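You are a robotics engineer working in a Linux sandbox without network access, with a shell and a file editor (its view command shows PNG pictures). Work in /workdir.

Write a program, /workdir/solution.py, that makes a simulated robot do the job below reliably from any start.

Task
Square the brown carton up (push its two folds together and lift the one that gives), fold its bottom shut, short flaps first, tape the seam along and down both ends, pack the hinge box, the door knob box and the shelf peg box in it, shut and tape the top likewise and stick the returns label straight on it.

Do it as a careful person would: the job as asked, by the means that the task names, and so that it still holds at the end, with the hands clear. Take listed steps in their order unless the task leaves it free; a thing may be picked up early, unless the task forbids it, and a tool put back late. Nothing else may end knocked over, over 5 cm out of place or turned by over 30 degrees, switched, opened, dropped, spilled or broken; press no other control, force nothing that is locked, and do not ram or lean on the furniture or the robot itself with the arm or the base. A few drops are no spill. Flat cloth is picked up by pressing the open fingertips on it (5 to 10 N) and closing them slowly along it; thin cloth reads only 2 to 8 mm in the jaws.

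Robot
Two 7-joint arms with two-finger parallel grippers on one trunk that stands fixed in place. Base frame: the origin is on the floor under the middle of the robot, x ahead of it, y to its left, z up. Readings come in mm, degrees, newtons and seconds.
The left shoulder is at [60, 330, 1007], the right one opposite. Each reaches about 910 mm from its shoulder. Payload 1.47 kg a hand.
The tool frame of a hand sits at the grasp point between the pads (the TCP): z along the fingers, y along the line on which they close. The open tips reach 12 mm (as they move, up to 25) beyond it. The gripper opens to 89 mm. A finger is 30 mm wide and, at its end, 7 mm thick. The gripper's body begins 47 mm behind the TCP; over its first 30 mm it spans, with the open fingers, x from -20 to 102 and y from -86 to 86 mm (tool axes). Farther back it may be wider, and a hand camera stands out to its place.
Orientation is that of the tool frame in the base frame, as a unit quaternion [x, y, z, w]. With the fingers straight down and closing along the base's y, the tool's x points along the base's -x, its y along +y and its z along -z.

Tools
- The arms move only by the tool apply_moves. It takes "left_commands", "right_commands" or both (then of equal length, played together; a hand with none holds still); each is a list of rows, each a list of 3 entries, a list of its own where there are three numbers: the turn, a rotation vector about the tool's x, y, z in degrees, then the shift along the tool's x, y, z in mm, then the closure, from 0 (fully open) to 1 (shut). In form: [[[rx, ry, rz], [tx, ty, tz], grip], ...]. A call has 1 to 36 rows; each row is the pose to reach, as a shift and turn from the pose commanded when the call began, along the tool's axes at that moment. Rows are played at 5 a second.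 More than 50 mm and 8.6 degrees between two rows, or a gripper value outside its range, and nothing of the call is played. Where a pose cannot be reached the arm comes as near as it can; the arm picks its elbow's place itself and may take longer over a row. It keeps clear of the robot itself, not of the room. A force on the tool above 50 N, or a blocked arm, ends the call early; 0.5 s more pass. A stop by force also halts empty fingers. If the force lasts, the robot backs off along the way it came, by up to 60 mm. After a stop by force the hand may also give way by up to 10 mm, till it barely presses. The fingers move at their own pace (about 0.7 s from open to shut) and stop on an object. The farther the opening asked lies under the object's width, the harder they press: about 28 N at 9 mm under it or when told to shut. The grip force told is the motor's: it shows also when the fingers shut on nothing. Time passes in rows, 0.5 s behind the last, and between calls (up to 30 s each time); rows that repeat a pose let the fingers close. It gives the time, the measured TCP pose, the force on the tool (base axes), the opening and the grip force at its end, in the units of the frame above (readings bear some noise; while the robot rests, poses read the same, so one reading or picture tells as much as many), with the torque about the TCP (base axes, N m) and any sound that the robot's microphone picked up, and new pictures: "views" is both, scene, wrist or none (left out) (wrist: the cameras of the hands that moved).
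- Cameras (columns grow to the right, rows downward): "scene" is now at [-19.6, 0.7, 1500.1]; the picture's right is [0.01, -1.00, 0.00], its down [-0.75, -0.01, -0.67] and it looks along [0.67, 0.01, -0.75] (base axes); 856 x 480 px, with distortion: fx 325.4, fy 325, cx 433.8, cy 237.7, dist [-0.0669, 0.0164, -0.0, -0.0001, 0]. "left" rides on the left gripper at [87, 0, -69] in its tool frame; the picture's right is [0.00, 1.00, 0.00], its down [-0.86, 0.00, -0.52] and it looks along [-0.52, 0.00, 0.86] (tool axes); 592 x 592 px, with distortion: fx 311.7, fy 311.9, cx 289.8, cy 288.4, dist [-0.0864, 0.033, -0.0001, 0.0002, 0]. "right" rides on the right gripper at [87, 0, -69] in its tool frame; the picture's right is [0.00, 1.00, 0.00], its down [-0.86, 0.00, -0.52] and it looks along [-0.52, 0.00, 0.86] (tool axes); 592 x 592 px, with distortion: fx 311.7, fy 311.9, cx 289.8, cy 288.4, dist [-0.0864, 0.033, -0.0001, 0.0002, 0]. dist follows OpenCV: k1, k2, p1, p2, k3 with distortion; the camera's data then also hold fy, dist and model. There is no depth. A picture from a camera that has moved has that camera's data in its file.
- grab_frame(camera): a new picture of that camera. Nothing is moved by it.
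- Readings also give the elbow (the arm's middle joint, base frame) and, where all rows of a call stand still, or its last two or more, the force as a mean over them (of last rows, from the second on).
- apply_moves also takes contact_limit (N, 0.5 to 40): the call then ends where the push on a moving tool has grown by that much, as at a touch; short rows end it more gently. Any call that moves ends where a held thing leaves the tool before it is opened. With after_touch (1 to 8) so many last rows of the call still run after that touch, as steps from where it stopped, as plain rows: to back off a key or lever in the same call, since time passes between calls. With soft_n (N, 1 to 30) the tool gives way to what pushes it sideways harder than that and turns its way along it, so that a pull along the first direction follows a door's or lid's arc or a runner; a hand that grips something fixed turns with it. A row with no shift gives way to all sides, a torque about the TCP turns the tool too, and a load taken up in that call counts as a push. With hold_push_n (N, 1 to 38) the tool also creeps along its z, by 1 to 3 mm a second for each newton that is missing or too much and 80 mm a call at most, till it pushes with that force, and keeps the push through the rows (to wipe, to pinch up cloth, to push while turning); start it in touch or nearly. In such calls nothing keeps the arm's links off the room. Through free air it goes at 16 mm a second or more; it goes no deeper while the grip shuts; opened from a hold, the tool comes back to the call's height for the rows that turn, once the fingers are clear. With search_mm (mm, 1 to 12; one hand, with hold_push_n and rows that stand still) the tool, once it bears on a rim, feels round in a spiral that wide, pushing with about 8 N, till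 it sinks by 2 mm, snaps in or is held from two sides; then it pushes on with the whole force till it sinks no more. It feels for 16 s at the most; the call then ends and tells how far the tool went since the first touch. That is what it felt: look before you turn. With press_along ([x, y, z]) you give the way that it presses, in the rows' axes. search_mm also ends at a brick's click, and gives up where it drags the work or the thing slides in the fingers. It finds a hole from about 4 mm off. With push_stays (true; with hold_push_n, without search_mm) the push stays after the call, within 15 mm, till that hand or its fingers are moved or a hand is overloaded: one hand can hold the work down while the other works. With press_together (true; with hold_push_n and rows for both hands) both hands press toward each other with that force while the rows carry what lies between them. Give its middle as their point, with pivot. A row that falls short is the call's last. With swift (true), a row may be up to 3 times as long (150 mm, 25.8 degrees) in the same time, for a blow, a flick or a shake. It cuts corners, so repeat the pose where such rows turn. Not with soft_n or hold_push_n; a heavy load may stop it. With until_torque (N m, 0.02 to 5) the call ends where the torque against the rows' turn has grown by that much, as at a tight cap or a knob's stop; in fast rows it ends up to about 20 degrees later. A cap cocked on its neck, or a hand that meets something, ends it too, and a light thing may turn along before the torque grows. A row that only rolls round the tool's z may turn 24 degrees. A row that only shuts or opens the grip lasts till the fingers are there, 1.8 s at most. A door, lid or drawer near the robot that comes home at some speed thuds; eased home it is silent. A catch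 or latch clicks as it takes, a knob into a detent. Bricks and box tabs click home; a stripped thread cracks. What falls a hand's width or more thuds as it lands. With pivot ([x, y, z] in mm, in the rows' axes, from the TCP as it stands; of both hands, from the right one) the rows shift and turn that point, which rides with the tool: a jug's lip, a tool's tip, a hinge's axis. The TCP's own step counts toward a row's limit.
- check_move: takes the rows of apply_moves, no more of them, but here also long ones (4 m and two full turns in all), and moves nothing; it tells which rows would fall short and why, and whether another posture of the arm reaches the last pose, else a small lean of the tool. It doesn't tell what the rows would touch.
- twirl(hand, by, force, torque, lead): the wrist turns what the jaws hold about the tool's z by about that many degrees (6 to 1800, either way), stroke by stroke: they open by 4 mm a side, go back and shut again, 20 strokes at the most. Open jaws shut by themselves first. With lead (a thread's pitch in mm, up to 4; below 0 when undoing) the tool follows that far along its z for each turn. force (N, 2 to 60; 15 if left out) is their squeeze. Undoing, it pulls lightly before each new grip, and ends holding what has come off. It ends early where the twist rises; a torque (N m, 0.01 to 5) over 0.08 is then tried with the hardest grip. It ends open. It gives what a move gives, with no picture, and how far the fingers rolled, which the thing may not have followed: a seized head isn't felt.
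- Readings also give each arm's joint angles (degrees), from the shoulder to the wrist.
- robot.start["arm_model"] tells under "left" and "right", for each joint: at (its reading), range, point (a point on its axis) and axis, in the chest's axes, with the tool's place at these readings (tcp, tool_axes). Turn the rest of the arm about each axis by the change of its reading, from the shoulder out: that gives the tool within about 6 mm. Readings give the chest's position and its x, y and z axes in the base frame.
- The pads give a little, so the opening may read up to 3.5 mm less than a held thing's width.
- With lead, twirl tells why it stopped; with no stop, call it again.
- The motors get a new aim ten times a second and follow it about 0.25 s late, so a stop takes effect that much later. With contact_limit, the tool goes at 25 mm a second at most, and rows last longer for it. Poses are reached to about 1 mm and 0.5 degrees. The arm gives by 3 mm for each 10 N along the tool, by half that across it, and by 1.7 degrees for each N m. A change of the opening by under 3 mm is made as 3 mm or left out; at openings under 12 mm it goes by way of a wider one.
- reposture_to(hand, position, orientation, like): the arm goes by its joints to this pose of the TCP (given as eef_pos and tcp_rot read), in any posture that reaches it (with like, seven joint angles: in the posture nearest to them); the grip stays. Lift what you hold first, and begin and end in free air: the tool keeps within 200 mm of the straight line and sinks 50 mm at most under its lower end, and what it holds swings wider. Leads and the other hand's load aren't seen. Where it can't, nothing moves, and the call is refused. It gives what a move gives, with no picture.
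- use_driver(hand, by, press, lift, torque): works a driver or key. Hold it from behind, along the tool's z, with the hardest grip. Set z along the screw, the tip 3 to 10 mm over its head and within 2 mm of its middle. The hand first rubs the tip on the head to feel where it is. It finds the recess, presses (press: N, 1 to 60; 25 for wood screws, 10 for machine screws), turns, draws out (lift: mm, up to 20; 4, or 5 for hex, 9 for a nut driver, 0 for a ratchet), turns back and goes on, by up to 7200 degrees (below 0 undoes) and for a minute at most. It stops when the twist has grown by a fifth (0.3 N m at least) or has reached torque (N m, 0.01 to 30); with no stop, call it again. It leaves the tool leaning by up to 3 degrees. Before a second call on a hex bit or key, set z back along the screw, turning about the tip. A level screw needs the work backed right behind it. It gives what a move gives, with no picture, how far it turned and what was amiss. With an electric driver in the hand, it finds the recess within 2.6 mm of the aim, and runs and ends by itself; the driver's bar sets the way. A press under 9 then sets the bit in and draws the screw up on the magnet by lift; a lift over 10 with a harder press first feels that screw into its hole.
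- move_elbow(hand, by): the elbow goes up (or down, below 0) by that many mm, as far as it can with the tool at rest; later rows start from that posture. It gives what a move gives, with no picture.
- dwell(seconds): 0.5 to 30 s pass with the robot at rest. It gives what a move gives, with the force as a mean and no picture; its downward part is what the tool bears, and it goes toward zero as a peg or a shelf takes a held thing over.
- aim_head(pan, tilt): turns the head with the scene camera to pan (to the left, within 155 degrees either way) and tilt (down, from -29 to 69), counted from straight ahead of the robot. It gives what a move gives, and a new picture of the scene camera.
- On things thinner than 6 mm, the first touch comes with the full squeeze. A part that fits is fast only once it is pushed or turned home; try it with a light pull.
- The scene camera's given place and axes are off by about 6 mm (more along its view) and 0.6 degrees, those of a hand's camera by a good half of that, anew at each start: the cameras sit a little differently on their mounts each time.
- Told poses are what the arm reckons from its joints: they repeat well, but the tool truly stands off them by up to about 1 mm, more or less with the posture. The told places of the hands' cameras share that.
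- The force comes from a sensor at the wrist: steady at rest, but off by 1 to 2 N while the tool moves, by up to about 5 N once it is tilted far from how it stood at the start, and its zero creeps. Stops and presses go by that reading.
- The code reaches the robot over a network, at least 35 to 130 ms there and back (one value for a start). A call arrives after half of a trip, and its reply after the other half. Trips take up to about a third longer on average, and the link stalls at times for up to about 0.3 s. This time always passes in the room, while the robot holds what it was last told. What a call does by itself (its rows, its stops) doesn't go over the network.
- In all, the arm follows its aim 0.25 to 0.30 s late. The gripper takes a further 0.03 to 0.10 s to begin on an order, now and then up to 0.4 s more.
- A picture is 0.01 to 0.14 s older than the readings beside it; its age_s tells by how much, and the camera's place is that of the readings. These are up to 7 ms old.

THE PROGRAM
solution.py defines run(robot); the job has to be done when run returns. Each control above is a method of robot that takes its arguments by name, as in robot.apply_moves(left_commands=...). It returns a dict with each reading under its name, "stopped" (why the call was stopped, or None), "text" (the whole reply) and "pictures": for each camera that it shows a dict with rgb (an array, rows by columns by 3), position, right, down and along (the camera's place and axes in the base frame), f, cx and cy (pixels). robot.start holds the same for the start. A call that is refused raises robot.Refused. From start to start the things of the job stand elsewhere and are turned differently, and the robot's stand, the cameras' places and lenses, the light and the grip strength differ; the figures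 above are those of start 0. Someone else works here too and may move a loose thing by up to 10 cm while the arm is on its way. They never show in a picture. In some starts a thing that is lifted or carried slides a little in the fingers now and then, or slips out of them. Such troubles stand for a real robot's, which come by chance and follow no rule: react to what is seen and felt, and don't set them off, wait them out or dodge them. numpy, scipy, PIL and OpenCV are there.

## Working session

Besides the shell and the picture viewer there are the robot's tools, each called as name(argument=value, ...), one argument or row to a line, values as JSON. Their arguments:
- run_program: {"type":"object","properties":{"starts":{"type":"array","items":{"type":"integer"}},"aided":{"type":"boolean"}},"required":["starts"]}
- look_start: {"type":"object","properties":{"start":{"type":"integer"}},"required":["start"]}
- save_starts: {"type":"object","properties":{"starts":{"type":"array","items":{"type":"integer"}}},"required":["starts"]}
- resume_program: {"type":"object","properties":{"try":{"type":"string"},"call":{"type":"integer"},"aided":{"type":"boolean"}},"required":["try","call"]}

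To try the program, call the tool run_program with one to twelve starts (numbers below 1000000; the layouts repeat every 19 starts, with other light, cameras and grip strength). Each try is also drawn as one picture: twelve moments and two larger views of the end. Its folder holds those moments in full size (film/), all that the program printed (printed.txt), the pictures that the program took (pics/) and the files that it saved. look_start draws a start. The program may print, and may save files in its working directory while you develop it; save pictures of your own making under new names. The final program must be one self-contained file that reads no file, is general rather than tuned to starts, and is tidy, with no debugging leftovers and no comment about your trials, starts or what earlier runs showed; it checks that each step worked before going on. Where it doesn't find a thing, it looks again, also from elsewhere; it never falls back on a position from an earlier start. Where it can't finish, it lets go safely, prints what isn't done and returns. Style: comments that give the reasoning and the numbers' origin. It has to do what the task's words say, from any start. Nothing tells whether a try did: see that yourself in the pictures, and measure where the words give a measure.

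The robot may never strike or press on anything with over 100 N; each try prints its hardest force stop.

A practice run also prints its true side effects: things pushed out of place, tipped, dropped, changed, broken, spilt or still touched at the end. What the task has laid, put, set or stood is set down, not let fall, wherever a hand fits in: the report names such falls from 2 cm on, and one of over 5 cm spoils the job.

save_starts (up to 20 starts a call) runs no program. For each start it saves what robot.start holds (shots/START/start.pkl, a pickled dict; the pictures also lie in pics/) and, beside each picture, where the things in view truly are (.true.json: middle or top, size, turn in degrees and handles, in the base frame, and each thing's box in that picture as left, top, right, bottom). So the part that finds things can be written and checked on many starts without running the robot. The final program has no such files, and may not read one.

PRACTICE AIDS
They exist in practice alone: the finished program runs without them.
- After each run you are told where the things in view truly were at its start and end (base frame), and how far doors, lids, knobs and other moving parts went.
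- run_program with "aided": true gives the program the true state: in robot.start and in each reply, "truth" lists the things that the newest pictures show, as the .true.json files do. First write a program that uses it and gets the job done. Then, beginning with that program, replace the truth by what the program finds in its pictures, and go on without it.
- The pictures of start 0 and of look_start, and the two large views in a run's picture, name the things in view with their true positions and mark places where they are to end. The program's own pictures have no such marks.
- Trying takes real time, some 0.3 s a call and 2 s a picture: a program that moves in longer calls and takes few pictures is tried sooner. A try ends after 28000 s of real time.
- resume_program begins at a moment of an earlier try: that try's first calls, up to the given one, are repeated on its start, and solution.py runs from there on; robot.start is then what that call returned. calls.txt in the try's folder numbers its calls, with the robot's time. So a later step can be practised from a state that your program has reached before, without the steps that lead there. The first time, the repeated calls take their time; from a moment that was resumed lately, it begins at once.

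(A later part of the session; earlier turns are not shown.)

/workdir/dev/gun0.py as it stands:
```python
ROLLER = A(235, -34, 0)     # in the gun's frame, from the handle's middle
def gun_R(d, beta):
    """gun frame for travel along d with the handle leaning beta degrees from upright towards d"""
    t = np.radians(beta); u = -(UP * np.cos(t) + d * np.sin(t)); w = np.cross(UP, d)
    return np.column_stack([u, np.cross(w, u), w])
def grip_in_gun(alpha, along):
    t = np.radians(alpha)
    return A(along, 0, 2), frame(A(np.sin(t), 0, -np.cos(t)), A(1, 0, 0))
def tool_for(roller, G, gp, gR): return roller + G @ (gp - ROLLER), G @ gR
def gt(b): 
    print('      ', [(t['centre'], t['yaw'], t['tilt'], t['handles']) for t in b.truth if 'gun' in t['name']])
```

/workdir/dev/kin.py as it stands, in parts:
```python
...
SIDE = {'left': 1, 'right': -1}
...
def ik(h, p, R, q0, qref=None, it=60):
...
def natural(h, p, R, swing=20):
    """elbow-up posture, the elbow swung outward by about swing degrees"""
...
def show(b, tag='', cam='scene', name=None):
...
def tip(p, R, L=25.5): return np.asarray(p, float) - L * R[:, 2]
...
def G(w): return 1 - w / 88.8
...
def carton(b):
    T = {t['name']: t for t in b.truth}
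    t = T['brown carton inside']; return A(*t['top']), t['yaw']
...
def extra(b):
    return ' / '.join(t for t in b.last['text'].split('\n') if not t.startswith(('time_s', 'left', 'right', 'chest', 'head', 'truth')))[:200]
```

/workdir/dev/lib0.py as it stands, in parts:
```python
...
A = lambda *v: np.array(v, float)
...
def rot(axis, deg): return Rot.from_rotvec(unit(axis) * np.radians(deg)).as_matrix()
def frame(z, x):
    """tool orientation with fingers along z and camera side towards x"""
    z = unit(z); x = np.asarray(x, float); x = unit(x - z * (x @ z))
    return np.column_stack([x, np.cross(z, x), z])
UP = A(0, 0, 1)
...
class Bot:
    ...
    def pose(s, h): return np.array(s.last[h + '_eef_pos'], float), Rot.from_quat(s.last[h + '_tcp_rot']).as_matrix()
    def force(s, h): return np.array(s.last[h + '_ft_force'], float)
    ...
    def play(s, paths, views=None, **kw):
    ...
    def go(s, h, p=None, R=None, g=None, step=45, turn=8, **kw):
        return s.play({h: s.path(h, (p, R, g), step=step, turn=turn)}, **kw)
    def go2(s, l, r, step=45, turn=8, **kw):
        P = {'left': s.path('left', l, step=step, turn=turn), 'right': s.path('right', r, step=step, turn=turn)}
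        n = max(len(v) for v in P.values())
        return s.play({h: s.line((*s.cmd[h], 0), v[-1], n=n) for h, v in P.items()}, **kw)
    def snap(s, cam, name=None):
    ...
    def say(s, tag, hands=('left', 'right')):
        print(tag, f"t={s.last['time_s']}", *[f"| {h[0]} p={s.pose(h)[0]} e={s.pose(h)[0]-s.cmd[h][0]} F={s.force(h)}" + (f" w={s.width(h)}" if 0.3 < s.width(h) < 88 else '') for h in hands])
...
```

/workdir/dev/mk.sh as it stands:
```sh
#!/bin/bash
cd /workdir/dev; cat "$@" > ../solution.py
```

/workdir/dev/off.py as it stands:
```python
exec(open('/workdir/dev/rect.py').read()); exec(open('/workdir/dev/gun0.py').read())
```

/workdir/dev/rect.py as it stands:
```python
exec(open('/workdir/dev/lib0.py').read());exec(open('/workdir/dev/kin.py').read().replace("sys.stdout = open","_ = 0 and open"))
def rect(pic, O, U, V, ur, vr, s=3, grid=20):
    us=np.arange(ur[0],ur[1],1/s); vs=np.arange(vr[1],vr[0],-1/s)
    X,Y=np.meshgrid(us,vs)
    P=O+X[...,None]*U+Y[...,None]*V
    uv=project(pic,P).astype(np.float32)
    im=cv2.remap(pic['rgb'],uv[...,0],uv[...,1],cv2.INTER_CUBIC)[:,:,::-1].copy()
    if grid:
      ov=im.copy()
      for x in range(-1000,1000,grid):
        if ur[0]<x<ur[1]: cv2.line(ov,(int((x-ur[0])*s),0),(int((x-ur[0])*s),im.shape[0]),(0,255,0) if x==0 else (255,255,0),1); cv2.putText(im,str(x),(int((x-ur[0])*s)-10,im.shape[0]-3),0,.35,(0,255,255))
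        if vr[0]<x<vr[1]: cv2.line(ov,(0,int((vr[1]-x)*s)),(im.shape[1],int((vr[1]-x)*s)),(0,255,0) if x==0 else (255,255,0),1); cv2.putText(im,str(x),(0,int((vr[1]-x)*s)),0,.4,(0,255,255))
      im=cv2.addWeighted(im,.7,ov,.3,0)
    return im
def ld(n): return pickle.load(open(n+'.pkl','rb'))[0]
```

View /workdir/v/a.png

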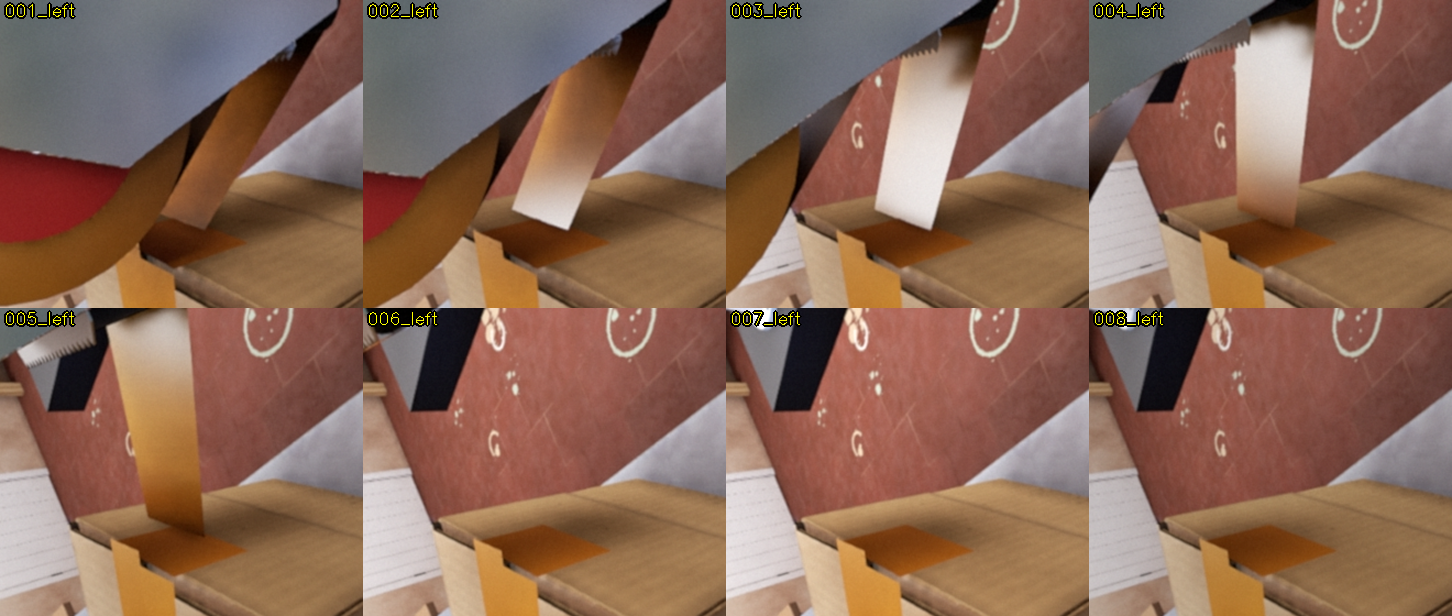

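```bash
cd /workdir/dev; sed -n 184,196p ../runs/036_start0/calls.txt | cut -c1-100; cat > e20.py <<'EOF'
def run(robot):
    b = Bot(robot); b.grip['left'] = 1
    c, yaw = A(597, -125, 899), -34
    e = rot(UP, yaw) @ A(1, 0, 0); d = -e; l = np.cross(UP, e)
    gp, gR = A(35.3, -.2, .2), grip_in_gun(47, 35)[1]
    at = lambda s, z, beta: (*tool_for(c + e * s + UP * z, gun_R(d, beta), gp, gR), 1)
    def blade(s, z, beta):
        o = gun_R(d, beta) @ A(10.5, -25, 0); return at(s + o @ e, z + o[2], beta)
    def rep(tag, pic=None):
        print(tag, 'F', b.force('right') @ np.column_stack([e, l, UP]), 'err', (b.pose('right')[0] - b.cmd['right'][0]) @ np.column_stack([e, l, UP]), extra(b))
        if pic: b.snap(pic)
    rep('start', 'left')
    b.go('right', *at(-134, -20, 52), step=5); rep('off')
    b.go('right', *blade(-124, -36, 50), step=5); rep('down', 'left')
    for be in (44, 38, 32, 26, 20):
        b.go('right', *blade(-119, -36, be), turn=2); rep(f'beta {be}', 'left')
    for s, z in ((-116, -36), (-113, -36), (-113, -42), (-130, -45)):
        b.go('right', *blade(s, z, 24), step=4); rep(f'pull {z}', 'left')
EOF
./mk.sh lib0.py kin.py gun0.py e20.py
```

```text
184 269.7 s apply_moves
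185 276.1 s reposture_to
186 277.1 s apply_moves
187 278.6 s apply_moves
188 280.0 s apply_moves
189 282.2 s apply_moves
190 282.3 s grab_frame
191 283.5 s apply_moves
192 284.6 s apply_moves
193 286.2 s apply_moves
194 286.3 s grab_frame
195 287.6 s apply_moves
196 289.2 s apply_moves
```

resume_program(
  try="036_start0",
  call=192,
  aided=true,
)

```text
start 0: the program ran to its end; ended at 301 s after 22 calls; force stops 0; side effects: returns gun is still touched; returns back bottom is still touched; picture: runs/039_start0/film.png
truly, at the start (base frame, mm): brown carton middle [629.0, -155.0, 722.0], turned -90.0 degrees; hinge box middle [530.0, 106.0, 738.0], turned -142.0 degrees; brown carton inside top [584.0, -155.0, 798.0], turned -90.0 degrees; door knob box middle [532.0, 223.0, 739.0], turned 119.0 degrees; shelf peg box middle [667.0, 103.0, 735.0], turned 161.0 degrees; returns label middle [791.0, 58.0, 795.0], turned -121.0 degrees; brown carton back bottom flap middle [539.0, -305.0, 731.0], turned to 0.0 degrees (shut 90.0, open 0.0); brown carton front bottom flap middle [540.0, -155.0, 722.0], turned to 0.0 degrees (shut 90.0, open 0.0); brown carton left bottom flap middle [544.0, -120.0, 728.0], turned to 0.0 degrees (shut 90.0, open 0.0); brown carton back wall middle [628.0, -305.0, 731.0], turned to 178.0 degrees (shut 90.0, open 0.0); brown carton left wall middle [629.0, -120.0, 728.0], turned to 2.0 degrees (shut 90.0, open 0.0)
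truly, at the end (base frame, mm): hinge box middle [530.0, 106.0, 738.0], turned -142.0 degrees; brown carton inside top [600.0, -126.0, 891.0], turned -34.0 degrees; door knob box middle [532.0, 223.0, 739.0], turned 119.0 degrees; shelf peg box middle [667.0, 103.0, 735.0], turned 161.0 degrees; returns label middle [791.0, 58.0, 795.0], turned -121.0 degrees; brown carton left bottom flap middle [540.0, -88.0, 889.0], turned to 96.8 degrees (shut 90.0, open 0.0); red tape gun middle [467.0, -38.0, 983.0], turned -35.0 degrees; brown carton back bottom flap middle [627.0, -97.0, 897.0], turned to 90.4 degrees (shut 90.0, open 0.0); brown carton left wall middle [509.0, -65.0, 846.0], turned to 87.4 degrees (shut 90.0, open 0.0); brown carton back wall middle [648.0, -65.0, 846.0], turned to 92.6 degrees (shut 90.0, open 0.0); brown carton front bottom flap middle [578.0, -158.0, 897.0], turned to 90.4 degrees (shut 90.0, open 0.0); brown carton left top flap middle [509.0, -65.0, 762.0], turned to -1.3 degrees (shut 90.0, open 0.0); brown carton back top flap middle [648.0, -65.0, 758.0], turned to 0.0 degrees (shut 90.0, open 0.0); label feeder middle [813.0, 45.0, 757.0], turned -121.0 degrees
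truly, parts that move: brown carton back bottom flap turns from 90 (shut) to 0 (open) degrees: 0 at the start, 0 to 90.4 on the way, 90.4 at the end; brown carton front bottom flap turns from 90 (shut) to 0 (open) degrees: 0 at the start, 0 to 90.5 on the way, 90.4 at the end; brown carton left bottom flap turns from 90 (shut) to 0 (open) degrees: 0 at the start, 0 to 96.8 on the way, 96.8 at the end; brown carton back wall turns from 90 (shut) to 0 (open) degrees: 178 at the start, 92.6 to 178 on the way, 92.6 at the end; brown carton left wall turns from 90 (shut) to 0 (open) degrees: 2 at the start, 2 to 87.4 on the way, 87.4 at the end; brown carton back top flap turns from 90 (shut) to 0 (open) degrees: -0.3 at the start, -0.3 to -0 on the way, 0 at the end; brown carton left top flap turns from 90 (shut) to 0 (open) degrees: -1.3 at the start, -1.3 to -1.3 on the way, -1.3 at the end; brown carton right wall turns from 90 (shut) to 0 (open) degrees: 87.4 at the start, 87.4 to 87.4 on the way, 87.4 at the end
```

```bash
cd /workdir/dev; ./L 400; ./M 4 1.2 130,20,430,260 "0*_left.png"
```

```text
runs/039_start0
start F [-4.7 -0.  -2.2] err [0. 0. 0.] heard: rip
off F [-0.6  0.9 -3.4] err [ 2.5 -0.3 -0.7] 
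down F [-0.1  0.2 -3.9] err [ 2.5 -0.1 -0.8] 
beta 44 F [-0.1  0.1 -4. ] err [ 2.6 -0.2 -0.6] 
beta 38 F [-0.1  0.4 -3.8] err [ 2.   0.2 -0.3] 
beta 32 F [ 0.   0.  -3.5] err [ 2.1 -0.2  0.2] 
beta 26 F [-1.9  0.2 -3. ] err [1.5 0.4 0.4] 
beta 20 F [-5.8 -0.   0.4] err [-0.3 -0.1  2.3] 
pull -36 F [-4.3  0.8 -0.1] err [0.  0.3 2.4] 
pull -36 F [-7.7 -0.   1.9] err [-1.5  1.2  2.9] 
pull -42 F [-10.5   0.5   6.9] err [-3.4  2.   6.7] 
pull -45 F [-0.1  0.4 -3.6] err [2.6 0.1 0.1] 
```

View /workdir/v/a.png

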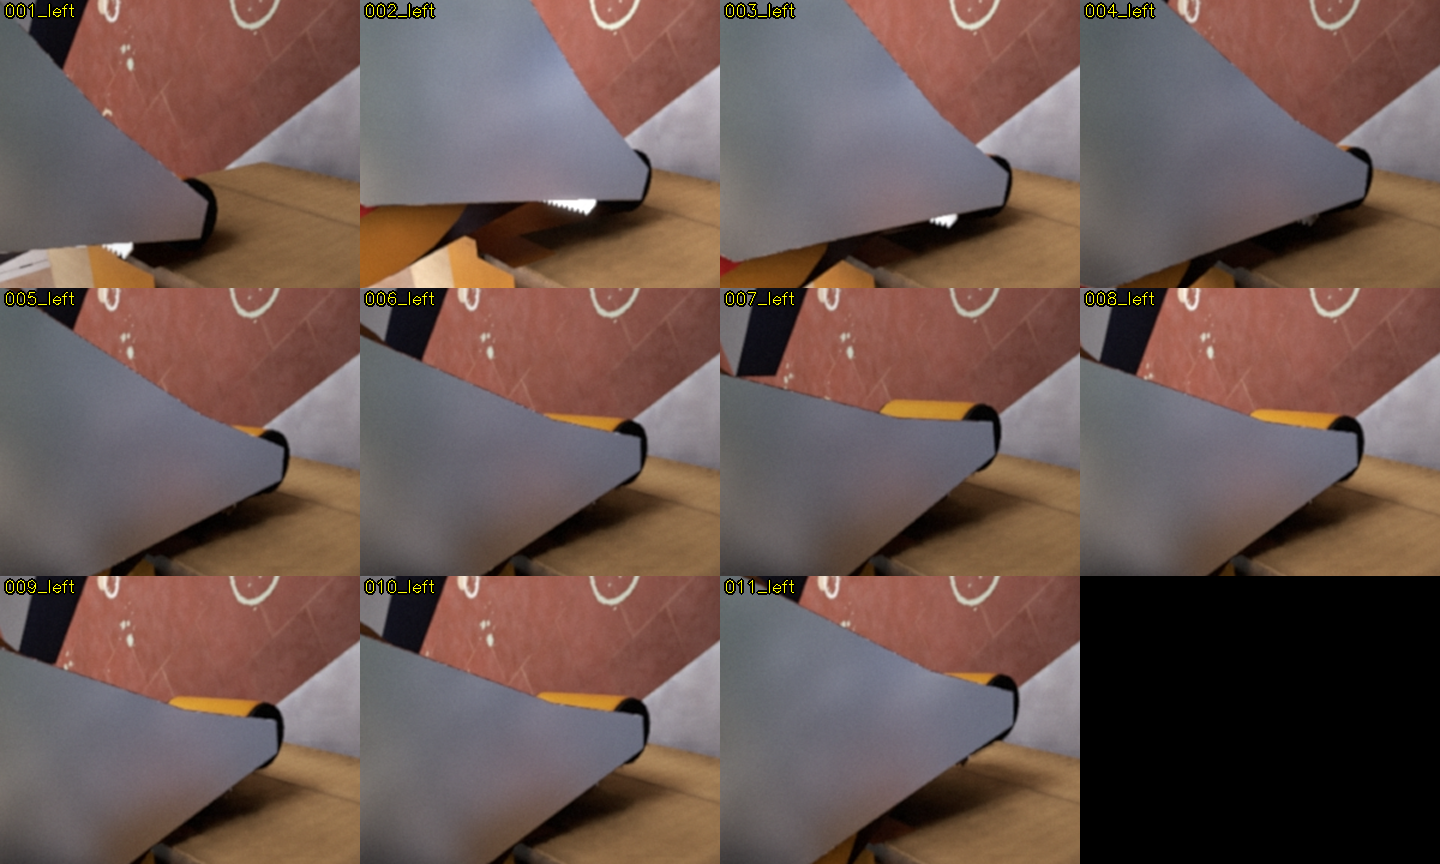

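```bash
cd /workdir/dev; cat > flip0.py <<'EOF'
def side_grip(mid, n, u, a, half):
    """open fingertips on the wall whose inward normal is n; the hand raised by a towards u"""
    t = np.radians(a); z = n * np.cos(t) - u * np.sin(t); x = n * np.sin(t) + u * np.cos(t)
    R = frame(z, x)
    return mid - n * half + 13 * np.sign(a) * (u - x) - 13 * z, R, 0
def flip_path(h, mid, l, sense, half=76, lift=100):
    n = -SIDE[h] * l; out = []
    for k in range(1, 5): out.append(side_grip(mid + UP * lift * k / 4, n, UP, 45, half))
    top = mid + UP * lift
    for a in np.linspace(45, 0, 9)[1:]: out.append(side_grip(top, n, UP, a, half))
    for th in np.linspace(0, 180, 31)[1:]: out.append(side_grip(top, n, rot(l, sense * th) @ UP, 0, half))
    for a in np.linspace(0, -65, 12)[1:]: out.append(side_grip(top, n, -UP, a, half))
    return out
EOF
cat > t2.py <<'EOF'
exec(open('off.py').read()); exec(open('flip0.py').read())
for W in ((600,-125),(625,-210),(550,-100)):
  for h in SIDE:
    for sense in (1,-1):
        P = flip_path(h, A(*W,835), A(0,1,0), sense)
        q,e = natural(h,*P[0][:2]); Q=[q]; E=[e]
        for p,R,g in P[1:]:
            q,e = ik(h,p,R,q,None); Q.append(q); E.append(e)
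        Q=np.array(Q); print(W,h,sense,'err',round(max(E),1), Q[0].round(), Q[11].round(), Q[41].round(), Q[-1].round())
EOF
python3 t2.py
```

```text
(600, -125) left 1 err 0.1 [   2.   34.   27.  100.   45.   38. -102.] [ -19.   48.   43.  101.   80.   59. -140.] [-15.  45.  37. 101.  84.  63.  39.] [ 17.  28.  13.  88.  20.  54. 108.]
(600, -125) left -1 err 295.9 [   2.   34.   27.  100.   45.   38. -102.] [ -19.   48.   43.  101.   80.   59. -140.] [ -40.  116.  105.  108.  -73.   37. -173.] [ -17.   97.  120.   83.  -90.   96. -173.]
(600, -125) right 1 err 0.1 [ -22.   26.   20.  108.   43.   59. -120.] [ -36.   42.   26.  101.   67.   87. -137.] [-26.  40.  14. 100.  73.  93.  41.] [ -3.  15.   6. 103.  26.  63.  80.]
(600, -125) right -1 err 342.3 [ -22.   26.   20.  108.   43.   59. -120.] [ -36.   42.   26.  101.   67.   87. -137.] [ -77.  116.  102.  116.  -62.   58. -173.] [ -41.  111.  134.   98.  -90.  115. -173.]
(625, -210) left 1 err 0.1 [ 10.  46.  28.  84.  34.  37. -88.] [ -14.   63.   56.   87.   68.   43. -134.] [-8. 56. 44. 87. 79. 51. 44.] [ 28.  43.   8.  64.  18.  61. 116.]
(625, -210) left -1 err 350.4 [ 10.  46.  28.  84.  34.  37. -88.] [ -14.   63.   56.   87.   68.   43. -134.] [ -19.  116.  118.   94.  -76.   39. -173.] [   0.   89.  116.   60.  -90.   91. -173.]
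(625, -210) right 1 err 0.1 [ -35.   34.   27.   97.   32.   65. -118.] [ -47.   53.   35.   87.   54.   90. -129.] [-35.  49.  17.  86.  65.  99.  47.] [-11.  21.   5.  95.  25.  69.  74.]
(625, -210) right -1 err 379.0 [ -35.   34.   27.   97.   32.   65. -118.] [ -47.   53.   35.   87.   54.   90. -129.] [ -73.  116.  115.  107.  -60.   70. -173.] [ -46.  108.  135.   89.  -90.  118. -173.]
(550, -100) left 1 err 0.1 [   5.   24.   21.  113.   57.   40. -111.] [ -11.   34.   26.  114.   91.   72. -146.] [-12.  34.  27. 114.  91.  71.  34.] [ 14.  17.  15. 104.  23.  50. 105.]
(550, -100) left -1 err 1019.9 [   5.   24.   21.  113.   57.   40. -111.] [ -11.   34.   26.  114.   91.   72. -146.] [164. -26. 173.  87. 173. -93. -99.] [173. -10. 173. 104. 173. -66. -61.]
(550, -100) right 1 err 0.1 [ -21.   18.   22.  120.   49.   55. -123.] [ -34.   33.   23.  114.   72.   88. -143.] [-25.  32.  14. 114.  75.  92.  36.] [ -6.   6.  13. 115.  28.  59.  82.]
(550, -100) right -1 err 414.1 [ -21.   18.   22.  120.   49.   55. -123.] [ -34.   33.   23.  114.   72.   88. -143.] [ -92.  116.   88.  128.  -63.   55. -173.] [ -42.  116.  135.  109.  -90.  118. -173.]
```

```bash
cd /workdir/dev; sed -n 214,225p ../runs/037_start0/calls.txt | cut -c1-100 | tr '\n' ';'; cat > e21.py <<'EOF'
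def run(robot):
    b = Bot(robot); b.grip['left'] = 1
    b.go('left', b.cmd['left'][0] + A(0, 60, 140))
    Gm = rot(UP, 10); H = A(573, -589, 749)
    gp, gR = A(35.3, -.2, .2), grip_in_gun(47, 35)[1]
    p, R = H + Gm @ gp, Gm @ gR
    b.go('right', p + A(0, 0, 280), R, step=25, turn=6); print(b.q('right'))
    b.go('right', p + A(0, 0, 30), step=25); b.go('right', p - A(0, 0, 5), step=3, contact_limit=3); b.say('down', ['right']); show(b)
    b.go('right', g=.4); b.say('open', ['right']); print(extra(b)); b.go('right', p + A(0, 0, 200), g=.4); show(b)
    c, yaw = carton(b); c[2] = 832; print(c, yaw)
    X, Y = A(1, 0, 0), A(0, 1, 0)
    def spin(h, psi, gap=0):
        e = rot(UP, psi) @ X; l = np.cross(UP, e); sg = SIDE[h]
        return side_grip(c + sg * (51 * (X - e) + (79 + gap) * l), -sg * Y, UP, 45, 0)
    for h in SIDE:
        p, R, g = spin(h, yaw, 30)
        b.repost(h, p + UP * 170, R)
    b.go2(*[spin(h, yaw, 30) for h in SIDE], step=30); b.go2(*[spin(h, yaw) for h in SIDE], step=6); b.say('at'); show(b)
    b.play({h: [spin(h, a) for a in np.linspace(yaw, 0, 12)] for h in SIDE}); b.say('spun'); show(b)
    for half in (77, 75):
        b.go2(*[side_grip(c, -SIDE[h] * Y, UP, 45, half) for h in SIDE]); b.say(f'half {half}')
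    P = {h: flip_path(h, c, Y, 1, 75) for h in SIDE}
    for k0, k1 in ((0, 4), (4, 12), (12, 22), (22, 32), (32, 42), (42, 53)):
        b.play({h: P[h][k0:k1] for h in SIDE}); b.say(f'{k1}'); show(b)
    print(b.q('left'), b.q('right'))
EOF
./mk.sh lib0.py kin.py gun0.py flip0.py e21.py
```

```text
214 304.1 s apply_moves;215 304.2 s grab_frame;216 306.4 s apply_moves;217 306.6 s grab_frame;218 310.6 s apply_moves;219 310.8 s grab_frame;220 310.9 s grab_frame;221 312.3 s apply_moves;222 319.4 s reposture_to;223 321.4 s apply_moves;224 321.6 s grab_frame;225 323.2 s apply_moves;
```

resume_program(
  try="037_start0",
  call=218,
  aided=true,
)

```text
start 0: the program ran to its end; ended at 359 s after 29 calls; force stops 0; side effects: returns is still touched; returns back is still touched; picture: runs/040_start0/film.png
truly, at the start (base frame, mm): brown carton middle [629.0, -155.0, 722.0], turned -90.0 degrees; hinge box middle [530.0, 106.0, 738.0], turned -142.0 degrees; brown carton inside top [584.0, -155.0, 798.0], turned -90.0 degrees; door knob box middle [532.0, 223.0, 739.0], turned 119.0 degrees; shelf peg box middle [667.0, 103.0, 735.0], turned 161.0 degrees; returns label middle [791.0, 58.0, 795.0], turned -121.0 degrees; brown carton back bottom flap middle [539.0, -305.0, 731.0], turned to 0.0 degrees (shut 90.0, open 0.0); brown carton front bottom flap middle [540.0, -155.0, 722.0], turned to 0.0 degrees (shut 90.0, open 0.0); brown carton left bottom flap middle [544.0, -120.0, 728.0], turned to 0.0 degrees (shut 90.0, open 0.0); brown carton back wall middle [628.0, -305.0, 731.0], turned to 178.0 degrees (shut 90.0, open 0.0); brown carton left wall middle [629.0, -120.0, 728.0], turned to 2.0 degrees (shut 90.0, open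 0.0)
truly, at the end (base frame, mm): brown carton middle [595.0, -201.0, 916.0], turned 180.0 degrees; hinge box middle [530.0, 106.0, 738.0], turned -142.0 degrees; door knob box middle [532.0, 223.0, 739.0], turned 119.0 degrees; shelf peg box middle [667.0, 103.0, 735.0], turned 161.0 degrees; returns label middle [791.0, 58.0, 795.0], turned -121.0 degrees; brown carton back wall middle [589.0, -48.0, 916.0], turned to 92.6 degrees (shut 90.0, open 0.0); brown carton front top flap middle [599.0, -201.0, 1004.0], turned to 0.9 degrees (shut 90.0, open 0.0); brown carton back top flap middle [593.0, -48.0, 1005.0], turned to 0.3 degrees (shut 90.0, open 0.0); brown carton back bottom flap middle [587.0, -86.0, 866.0], turned to 90.4 degrees (shut 90.0, open 0.0); brown carton front bottom flap middle [593.0, -163.0, 865.0], turned to 90.4 degrees (shut 90.0, open 0.0); brown carton left bottom flap middle [664.0, -126.0, 869.0], turned to 93.8 degrees (shut 90.0, open 0.0); brown carton left wall middle [704.0, -124.0, 911.0], turned to 87.4 degrees (shut 90.0, open 0.0); brown carton left top flap middle [709.0, -125.0, 996.0], turned to -1.3 degrees (shut 90.0, open 0.0); brown carton right wall middle [481.0, -124.0, 921.0], turned to 87.4 degrees (shut 90.0, open 0.0); brown carton right top flap middle [485.0, -125.0, 1006.0], turned to 0.5 degrees (shut 90.0, open 0.0); label feeder middle [813.0, 45.0, 757.0], turned -121.0 degrees
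truly, parts that move: brown carton back bottom flap turns from 90 (shut) to 0 (open) degrees: 0 at the start, 0 to 90.4 on the way, 90.4 at the end; brown carton front bottom flap turns from 90 (shut) to 0 (open) degrees: 0 at the start, 0 to 90.5 on the way, 90.4 at the end; brown carton left bottom flap turns from 90 (shut) to 0 (open) degrees: 0 at the start, 0 to 96.8 on the way, 93.8 at the end; brown carton back wall turns from 90 (shut) to 0 (open) degrees: 178 at the start, 92.6 to 178 on the way, 92.6 at the end; brown carton left wall turns from 90 (shut) to 0 (open) degrees: 2 at the start, 2 to 87.4 on the way, 87.4 at the end; brown carton left top flap turns from 90 (shut) to 0 (open) degrees: -1.3 at the start, -1.3 to -1.3 on the way, -1.3 at the end; brown carton back top flap turns from 90 (shut) to 0 (open) degrees: 0.1 at the start, 0.1 to 0.3 on the way, 0.3 at the end; brown carton front top flap turns from 90 (shut) to 0 (open) degrees: 0.9 at the start, 0.9 to 0.9 on the way, 0.9 at the end
```

```bash
cd /workdir/dev; ./L 220; tail -3 $(ls -dt ../runs/* | head -1)/calls.txt | cut -c1-150; ./M 4 1.1 300,60,680,340
```

```text
runs/040_start0
[-24.6   4.3  -6.3 116.1  57.1  34.7 -82.1]
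STOP stopped in row 12 (right hand): the force on the tool changed by as much as was asked; the
down t=323.2 | r p=[ 607.7 -582.2  749.5] e=[0. 0. 0.] F=[ 0.6  0.4 -2. ] w=21.9
     [1] C [555, -188, 846] y-34 t90; th=87.4; b:L97 F90 B90; t:L-1 F1 B0; gun [663, -555, 749] y10 t0
open t=324.4 | r p=[ 608.6 -581.7  749.6] e=[0.9 0.5 0.1] F=[0.1 0.2 0.1] w=53.7

     [2] C [555, -188, 846] y-34 t90; th=87.4; b:L97 F90 B90; t:L-1 F1 B0; gun [663, -555, 749] y10 t0
[ 598. -124.  832.] -34.0
at t=339.1 | l p=[650.8 -11.9 844.7] e=[-0.1 -0.3 -0.3] F=[-0.8  0.4  0.2] | r p=[ 545.2 -236.   845.1] e=[0.1 0.4 0.1] F=[ 0.   0.1 -0.2]
     [3] C [555, -188, 846] y-34 t90; th=87.4; b:L97 F90 B90; t:L-1 F1 B0; gun [663, -555, 749] y10 t0
spun t=342.2 | l p=[597.9 -25.7 845.2] e=[-0.1  0.9  0.2] F=[-1.   2.5  0.1] | r p=[ 598.5 -221.6  845.3] e=[ 0.5 -0.2  0.3] F=[-0.4 -0.7  0.6]
     [4] C [600, -200, 846] y0 t90; th=87.4; b:L97 F90 B90; t:L-1 B0; gun [663, -555, 749] y10 t0
half 77 t=343.2 | l p=[598.3 -26.1 845.1] e=[0.3 2.5 0.1] F=[-1.2  4.2  0. ] | r p=[ 598.6 -221.8  845.3] e=[ 0.6 -2.4  0.3] F=[ 0.1 -2.6  0. ]
half 75 t=344.1 | l p=[599.3 -27.1 845.1] e=[1.3 3.5 0.1] F=[-1.   6.7  0.1] | r p=[ 598.8 -222.3  845.3] e=[ 0.8 -4.9  0.3] F=[ 0.5 -5.4  0.1]
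4 t=345.5 | l p=[598.8 -26.7 943.3] e=[ 0.8  3.9 -1.7] F=[-1.3  5.6 -0.8] | r p=[ 598.3 -221.9  943.6] e=[ 0.3 -4.5 -1.4] F=[ 0.9 -5.1 -0.6]
     [5] C [600, -201, 945] y0 t90; th=87.4; b:L97 F90 B90; t:L-1 F1 B0; gun [663, -555, 749] y10 t0
12 t=347.9 | l p=[598.6 -33.6 932.5] e=[0.6 2.4 0.5] F=[-0.4  5.1 -0.1] | r p=[ 598.2 -215.4  931.7] e=[ 0.2 -3.4 -0.3] F=[ 0.5 -3.6 -0.5]
     [6] C [600, -201, 945] y0 t90; th=87.4; b:L97 F90 B90; t:L-1 F1 B0; gun [663, -555, 749] y10 t0
22 t=350.7 | l p=[599.1 -33.4 931.2] e=[ 1.1  2.6 -0.8] F=[ 0.1  5.1 -0.5] | r p=[ 598.3 -215.3  931.5] e=[ 0.3 -3.3 -0.5] F=[ 0.  -3.6  0.1]
     [7] C [611, -201, 935] y0 t90; th=87.4; b:L96 F90 B90; t:L-1 R0 F1 B0
32 t=353.4 | l p=[598.9 -33.2 931.3] e=[ 0.9  2.8 -0.7] F=[-0.8  5.5 -0.9] | r p=[ 598.9 -214.8  931.7] e=[ 0.9 -2.8 -0.3] F=[ 0.8 -4.   0.3]
     [8] C [608, -201, 923] y179 t90; th=87.4; b:L94 R94 F90 B90; t:L-1 F1 B0
42 t=356.3 | l p=[598.6 -33.  930.7] e=[ 0.6  3.  -1.3] F=[0.2 5.5 0.4] | r p=[ 598.5 -214.7  931.4] e=[ 0.5 -2.7 -0.6] F=[ 0.1 -3.1 -0.8]
     [9] C [595, -200, 917] y180 t90; th=87.4; b:L94 F90 B90; t:L-1 R0 F1 B0
53 t=359.3 | l p=[599.  -27.2 949.6] e=[ 1.   4.5 -1.7] F=[-1.   7.5 -0.4] | r p=[ 598.9 -221.3  951.3] e=[ 0.9 -5.   0. ] F=[ 0.6 -6.5 -0.6]
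     [10] C [595, -201, 916] y180 t90; th=87.4; b:L94 F90 B90; t:L-1 R0 F1 B0
[ 15.3  27.7  14.9  89.   18.5  53.7 108.1] [ -4.3  14.8   7.4 104.   25.9  62.3  80.6]
245 356.4 s grab_frame
246 359.3 s apply_moves
247 359.4 s grab_frame
```

View /workdir/v/a.png

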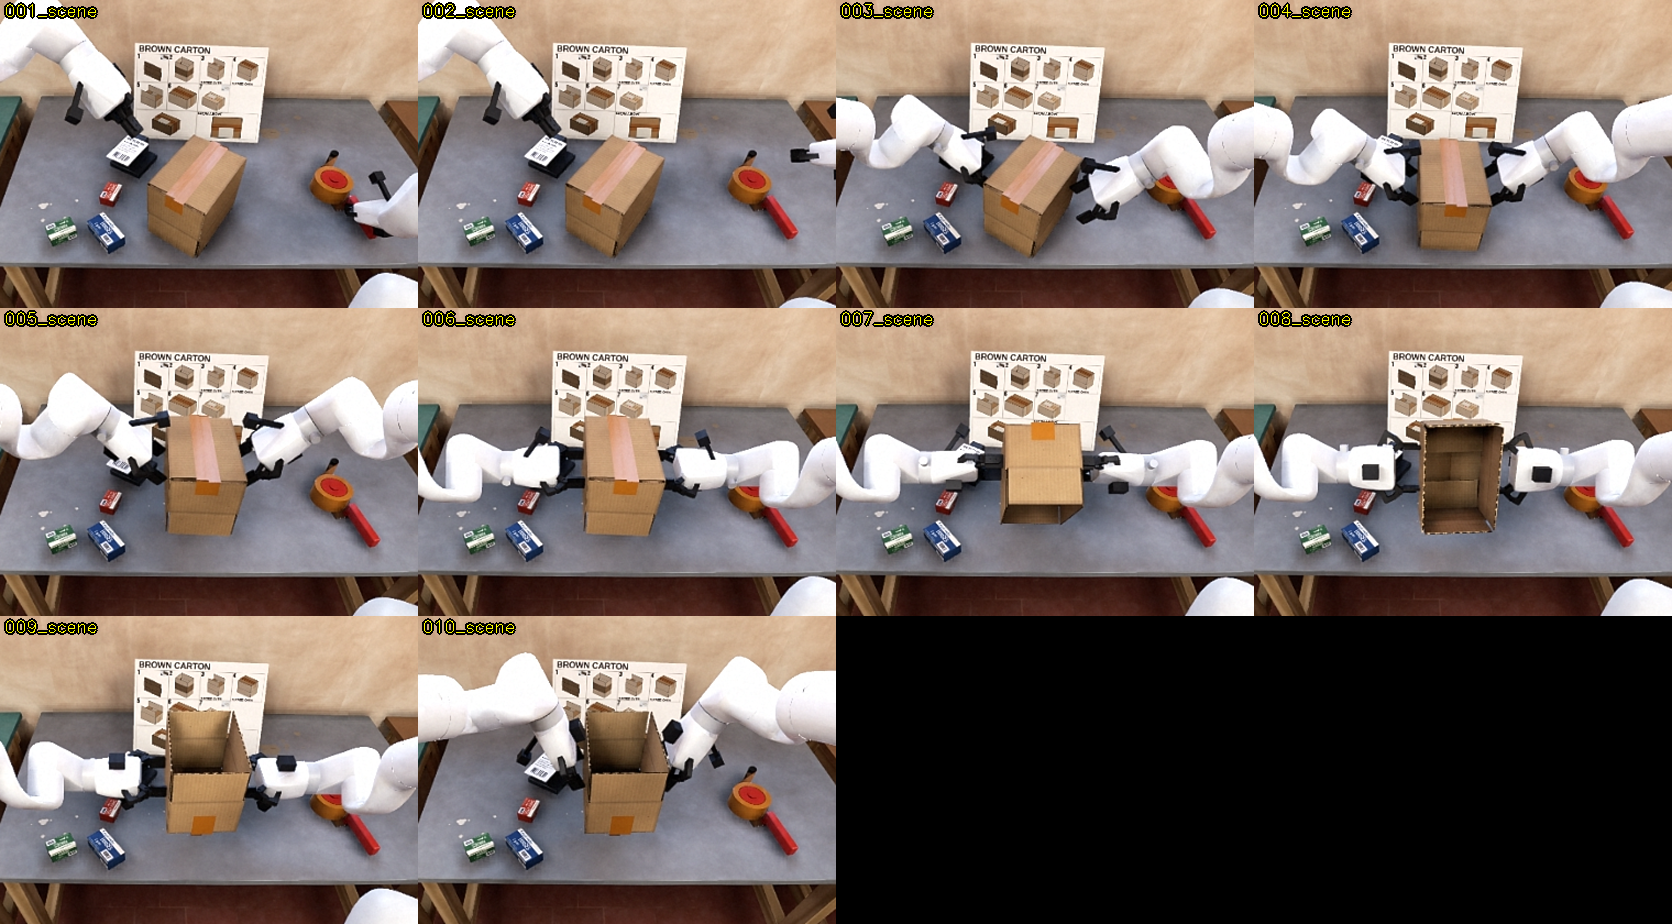

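```bash
cd /workdir/dev; cat > e22.py <<'EOF'
def spread_pose(hinge, out, phi, r, lam):
    t, l = np.radians(phi), np.radians(lam)
    along = UP * np.cos(t) + out * np.sin(t); nrm = -out * np.cos(t) + UP * np.sin(t)
    R = frame(-UP * np.cos(l) - out * np.sin(l), out)
    return tip(hinge + r * along + nrm * (2 + 13 * abs(nrm @ R[:, 0])), R), R, 1
def run(robot):
    b = Bot(robot); X, Y = A(1, 0, 0), A(0, 1, 0)
    c = A(598, -124, 932)
    for h in SIDE: b.cmd[h] = side_grip(c, -SIDE[h] * Y, -UP, -65, 75)[:2]
    b.go2(*[(b.cmd[h][0] - UP * 125,) for h in SIDE], step=25); b.say('low')
    for k in range(3):
        b.go2(*[(b.cmd[h][0] - UP * 7,) for h in SIDE], step=4); b.say('low')
    show(b)
    b.go2(*[(b.cmd[h][0] + SIDE[h] * Y * 20,) for h in SIDE], step=7); print(extra(b))
    b.go2(*[(b.cmd[h][0] + UP * 130, None, 1) for h in SIDE]); show(b)
    T = {t['name']: t for t in b.truth}
    for k, t in T.items(): print(k, t.get('centre', t.get('top')), t.get('size'), t.get('yaw'), t.get('now'))
    c = (A(*T['brown carton left wall']['centre']) + A(*T['brown carton right wall']['centre'])) / 2; c[2] = 825
    at = lambda h, a: spread_pose(c + SIDE[h] * 77 * Y, SIDE[h] * Y, a, 55, 20)
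    b.go2(*[(at(h, -14)[0] + UP * 45, at(h, -14)[1]) for h in SIDE]); b.go2(*[at(h, -14) for h in SIDE], step=15); show(b)
    for a0, a1 in ((-14, 30), (30, 70), (70, 102), (102, 20)):
        b.play({h: [at(h, a) for a in np.linspace(a0, a1, 8)[1:]] for h in SIDE}); b.say(f'phi {a1}'); show(b)
    b.go2(*[(b.cmd[h][0] + UP * 150 + SIDE[h] * Y * 30,) for h in SIDE]); show(b)
    b.go('right', A(520, -450, 1080))
EOF
./mk.sh lib0.py kin.py gun0.py flip0.py e22.py
```

```text
(no output)
```

resume_program(
  try="040_start0",
  call=246,
  aided=true,
)

```text
start 0: the program ran to its end; ended at 382 s after 22 calls; force stops 0; side effects: none; picture: runs/041_start0/film.png
truly, at the start (base frame, mm): brown carton middle [629.0, -155.0, 722.0], turned -90.0 degrees; hinge box middle [530.0, 106.0, 738.0], turned -142.0 degrees; brown carton inside top [584.0, -155.0, 798.0], turned -90.0 degrees; door knob box middle [532.0, 223.0, 739.0], turned 119.0 degrees; shelf peg box middle [667.0, 103.0, 735.0], turned 161.0 degrees; returns label middle [791.0, 58.0, 795.0], turned -121.0 degrees; brown carton back bottom flap middle [539.0, -305.0, 731.0], turned to 0.0 degrees (shut 90.0, open 0.0); brown carton front bottom flap middle [540.0, -155.0, 722.0], turned to 0.0 degrees (shut 90.0, open 0.0); brown carton left bottom flap middle [544.0, -120.0, 728.0], turned to 0.0 degrees (shut 90.0, open 0.0); brown carton back wall middle [628.0, -305.0, 731.0], turned to 178.0 degrees (shut 90.0, open 0.0); brown carton left wall middle [629.0, -120.0, 728.0], turned to 2.0 degrees (shut 90.0, open 0.0)
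truly, at the end (base frame, mm): brown carton middle [594.0, -223.0, 772.0], turned -180.0 degrees; hinge box middle [530.0, 106.0, 738.0], turned -142.0 degrees; door knob box middle [532.0, 223.0, 739.0], turned 119.0 degrees; shelf peg box middle [667.0, 103.0, 735.0], turned 161.0 degrees; returns label middle [791.0, 58.0, 795.0], turned -121.0 degrees; brown carton back top flap middle [587.0, -40.0, 848.0], turned to -48.6 degrees (shut 90.0, open 0.0); brown carton left top flap middle [703.0, -145.0, 857.0], turned to -1.3 degrees (shut 90.0, open 0.0); brown carton right top flap middle [479.0, -146.0, 857.0], turned to 0.5 degrees (shut 90.0, open 0.0); brown carton back wall middle [587.0, -69.0, 772.0], turned to 92.6 degrees (shut 90.0, open 0.0); brown carton front top flap middle [594.0, -252.0, 848.0], turned to -49.3 degrees (shut 90.0, open 0.0); brown carton left wall middle [703.0, -145.0, 772.0], turned to 87.4 degrees (shut 90.0, open 0.0); brown carton right wall middle [479.0, -146.0, 772.0], turned to 87.4 degrees (shut 90.0, open 0.0); brown carton back bottom flap middle [587.0, -107.0, 722.0], turned to 90.4 degrees (shut 90.0, open 0.0); brown carton right bottom flap middle [517.0, -144.0, 728.0], turned to 93.0 degrees (shut 90.0, open 0.0); brown carton left bottom flap middle [664.0, -147.0, 728.0], turned to 93.3 degrees (shut 90.0, open 0.0); brown carton front bottom flap middle [594.0, -184.0, 722.0], turned to 90.4 degrees (shut 90.0, open 0.0)
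truly, parts that move: brown carton back bottom flap turns from 90 (shut) to 0 (open) degrees: 0 at the start, 0 to 90.4 on the way, 90.4 at the end; brown carton front bottom flap turns from 90 (shut) to 0 (open) degrees: 0 at the start, 0 to 90.4 on the way, 90.4 at the end; brown carton left bottom flap turns from 90 (shut) to 0 (open) degrees: 0 at the start, 0 to 96.8 on the way, 93.3 at the end; brown carton back wall turns from 90 (shut) to 0 (open) degrees: 178 at the start, 92.6 to 178 on the way, 92.6 at the end; brown carton left wall turns from 90 (shut) to 0 (open) degrees: 2 at the start, 2 to 87.4 on the way, 87.4 at the end; brown carton left top flap turns from 90 (shut) to 0 (open) degrees: -1.3 at the start, -1.3 to -1.3 on the way, -1.3 at the end; brown carton back top flap turns from 90 (shut) to 0 (open) degrees: 0.1 at the start, -96.6 to 0.3 on the way, -48.6 at the end; brown carton front top flap turns from 90 (shut) to 0 (open) degrees: 0.9 at the start, -98.2 to 0.9 on the way, -49.3 at the end
```

```bash
cd /workdir/dev; ./L 220; tail -1 $(ls -dt ../runs/* | head -1)/calls.txt | cut -c1-150; ./M 4 1.1 300,60,680,340
```

```text
runs/041_start0
low t=360.9 | l p=[599.  -27.3 825.4] e=[ 1.   4.4 -0.9] F=[-1.   6.3  0. ] | r p=[ 598.9 -221.7  826.3] e=[ 0.9 -5.4  0. ] F=[ 0.8 -6.   0.3]
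low t=362.0 | l p=[598.3 -27.1 817.4] e=[ 0.3  4.6 -1.9] F=[-1.5  6.8 -0.5] | r p=[ 598.3 -221.1  819.4] e=[ 0.3 -4.8  0.1] F=[ 1.2 -5.9 -0.5]
low t=363.0 | l p=[598.6 -27.1 811.2] e=[ 0.6  4.6 -1.1] F=[-1.3  6.2 -0.4] | r p=[ 598.6 -221.3  812.5] e=[ 0.6 -5.   0.2] F=[ 0.9 -5.9 -0.1]
low t=364.1 | l p=[599.3 -27.3 804.9] e=[ 1.3  4.4 -0.4] F=[-1.4  6.1  0. ] | r p=[ 598.9 -221.5  806.2] e=[ 0.9 -5.2  0.9] F=[ 0.1 -6.2  1.6]
     [1] C [596, -201, 772] y180 t90; th=87.4; b:L94 F90 B90; t:L-1 R0 F1 B0; gun [663, -555, 749] y10 t0

     [2] C [595, -201, 772] y180 t90; th=87.4; b:L94 F90 B90; t:L-1 R0 F1 B0
brown carton [595.0, -201.0, 772.0] [220.0, 101.0, 4.0] 180.0 None
hinge box [530.0, 106.0, 738.0] [100.0, 52.0, 36.0] -142.0 None
door knob box [532.0, 223.0, 739.0] [70.0, 45.0, 38.0] 119.0 None
shelf peg box [667.0, 103.0, 735.0] [65.0, 42.0, 30.0] 161.0 None
returns label [791.0, 58.0, 795.0] [76.0, 114.0, 0.0] -121.0 None
brown carton front top flap [595.0, -200.0, 861.0] None None 0.9
brown carton back top flap [589.0, -47.0, 861.0] None None 0.3
brown carton back wall [589.0, -47.0, 772.0] None None 92.6
brown carton left top flap [705.0, -124.0, 857.0] None None -1.3
brown carton right top flap [481.0, -124.0, 857.0] None None 0.5
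brown carton left wall [704.0, -124.0, 772.0] None None 87.4
brown carton front bottom flap [595.0, -162.0, 722.0] None None 90.4
brown carton back bottom flap [589.0, -85.0, 722.0] None None 90.4
brown carton right wall [480.0, -124.0, 772.0] None None 87.4
brown carton left bottom flap [666.0, -125.0, 728.0] None None 93.5
label feeder [813.0, 45.0, 757.0] [110.0, 118.0, 75.0] -121.0 None
     [3] C [595, -201, 772] y180 t90; th=87.4; b:L94 F90 B90; t:L-1 R0 F-1 B-1
phi 30 t=371.4 | l p=[590.3 -27.7 904.6] e=[-1.7 -4.1  0.6] F=[-0.9 -6.2  0.3] | r p=[ 591.3 -218.9  904.2] e=[-0.7  5.5  0.2] F=[-0.1  7.6  0.1]
     [4] C [594, -203, 772] y-180 t90; th=87.4; b:L93 F90 B90; t:L-1 R0 F-24 B-29
phi 70 t=373.6 | l p=[591.4   7.6 880.5] e=[-0.6 -2.3  3. ] F=[-1.7 -3.2  3.2] | r p=[ 592.1 -254.7  879.9] e=[0.1 3.2 2.4] F=[-0.3  5.   3.7]
     [5] C [595, -207, 772] y-180 t90; th=87.4; b:L93 F90 B90; t:L-1 R0 F-64 B-68; gun [663, -555, 749] y10 t0
phi 102 t=375.8 | l p=[592.7  16.3 843.7] e=[ 0.7 -0.   2.4] F=[-1.8 -0.7  3.5] | r p=[ 592.9 -264.6  844.6] e=[ 0.9 -0.3  3.3] F=[0.4 1.6 4.3]
     [6] C [595, -207, 772] y-180 t90; th=87.4; b:L93 F90 B90; t:L-1 R0 F-98 B-97
phi 20 t=378.0 | l p=[592.  -33.2 905.4] e=[ 0.   0.4 -0.4] F=[-0.7  0.3  0.1] | r p=[ 592.3 -214.8  906.3] e=[ 0.3 -0.4  0.5] F=[0.1 0.5 0.2]
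     [7] C [594, -223, 772] y-180 t90; th=87.4; b:L93 F90 B90; t:L-1 R0 F-49 B-49
     [8] C [594, -223, 772] y-180 t90; th=87.4; b:L93 F90 B90; t:L-1 R0 F-49 B-49
268 382.3 s apply_moves
```

View /workdir/v/a.png

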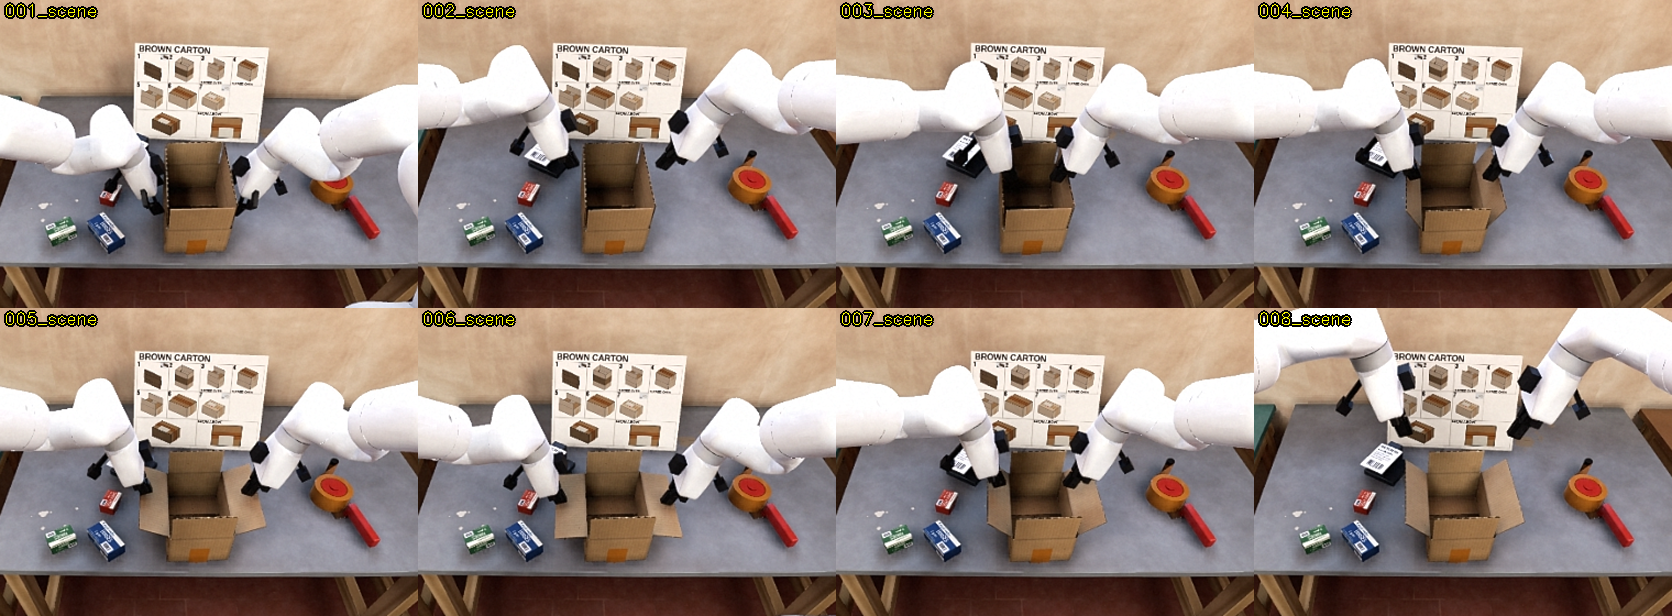

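```bash
cd /workdir/dev; cat > e23.py <<'EOF'
def run(robot):
    b = Bot(robot); X, Y = A(1, 0, 0), A(0, 1, 0)
    c = A(591, -146, 0); show(b)
    T = {t['name']: t for t in b.truth}
    for name, s, floor, tilt in (('hinge box', -33, 729, -9), ('door knob box', 33, 729, 9), ('shelf peg box', 0, 765, 0)):
        t = T[name]; L, W, H = t['size']; u = rot(UP, t['yaw']) @ X
        if u[1] > 0: u = -u
        R = frame(-UP * np.cos(.1) + u * np.sin(.1), u)
        top = A(*t['centre'][:2], 720 + H); p = tip(top - UP * 16, R, 24.5)
        b.repost('left', A(*p[:2], 1000), R); b.go('left', p + UP * 60, g=G(W + 24)); b.go('left', p, step=15); b.say('at', ['left'])
        b.go('left', g=G(W - 6)); b.say('grip', ['left']); print(b.last['left_grasp_force'])
        b.go('left', p + UP * 40, step=15); b.go('left', A(*p[:2], 970)); b.say('up', ['left']); b.snap('left')
        R2 = rot(Y, -tilt) @ frame(-UP * np.cos(.1) - Y * np.sin(.1), -Y)
        Q = R2 @ R.T
        p2 = c + X * s + UP * floor + Q @ (p - A(*top[:2], 720))
        b.go('left', A(*p2[:2], 970), R2); b.go('left', p2 + UP * 22, step=20); b.say('in', ['left']); print(b.q('left'))
        b.go('left', p2 - UP * 10, step=3, contact_limit=2.5); b.say('touch', ['left']); print(b.cmd['left'][0] - p2); show(b)
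        b.go('left', g=G(W + 7)); b.go('left', b.cmd['left'][0] - 30 * R2[:, 2], step=10); b.go('left', A(*b.cmd['left'][0][:2], 980)); b.snap('left'); print(extra(b))
        print([(t['name'], t['centre'], t['yaw'], t['tilt']) for t in b.truth if 'box' in t['name'] or t['name'] == 'brown carton'])
    b.go('left', A(500, 200, 1050)); show(b)
EOF
./mk.sh lib0.py kin.py gun0.py flip0.py e23.py
```

```text
(no output)
```

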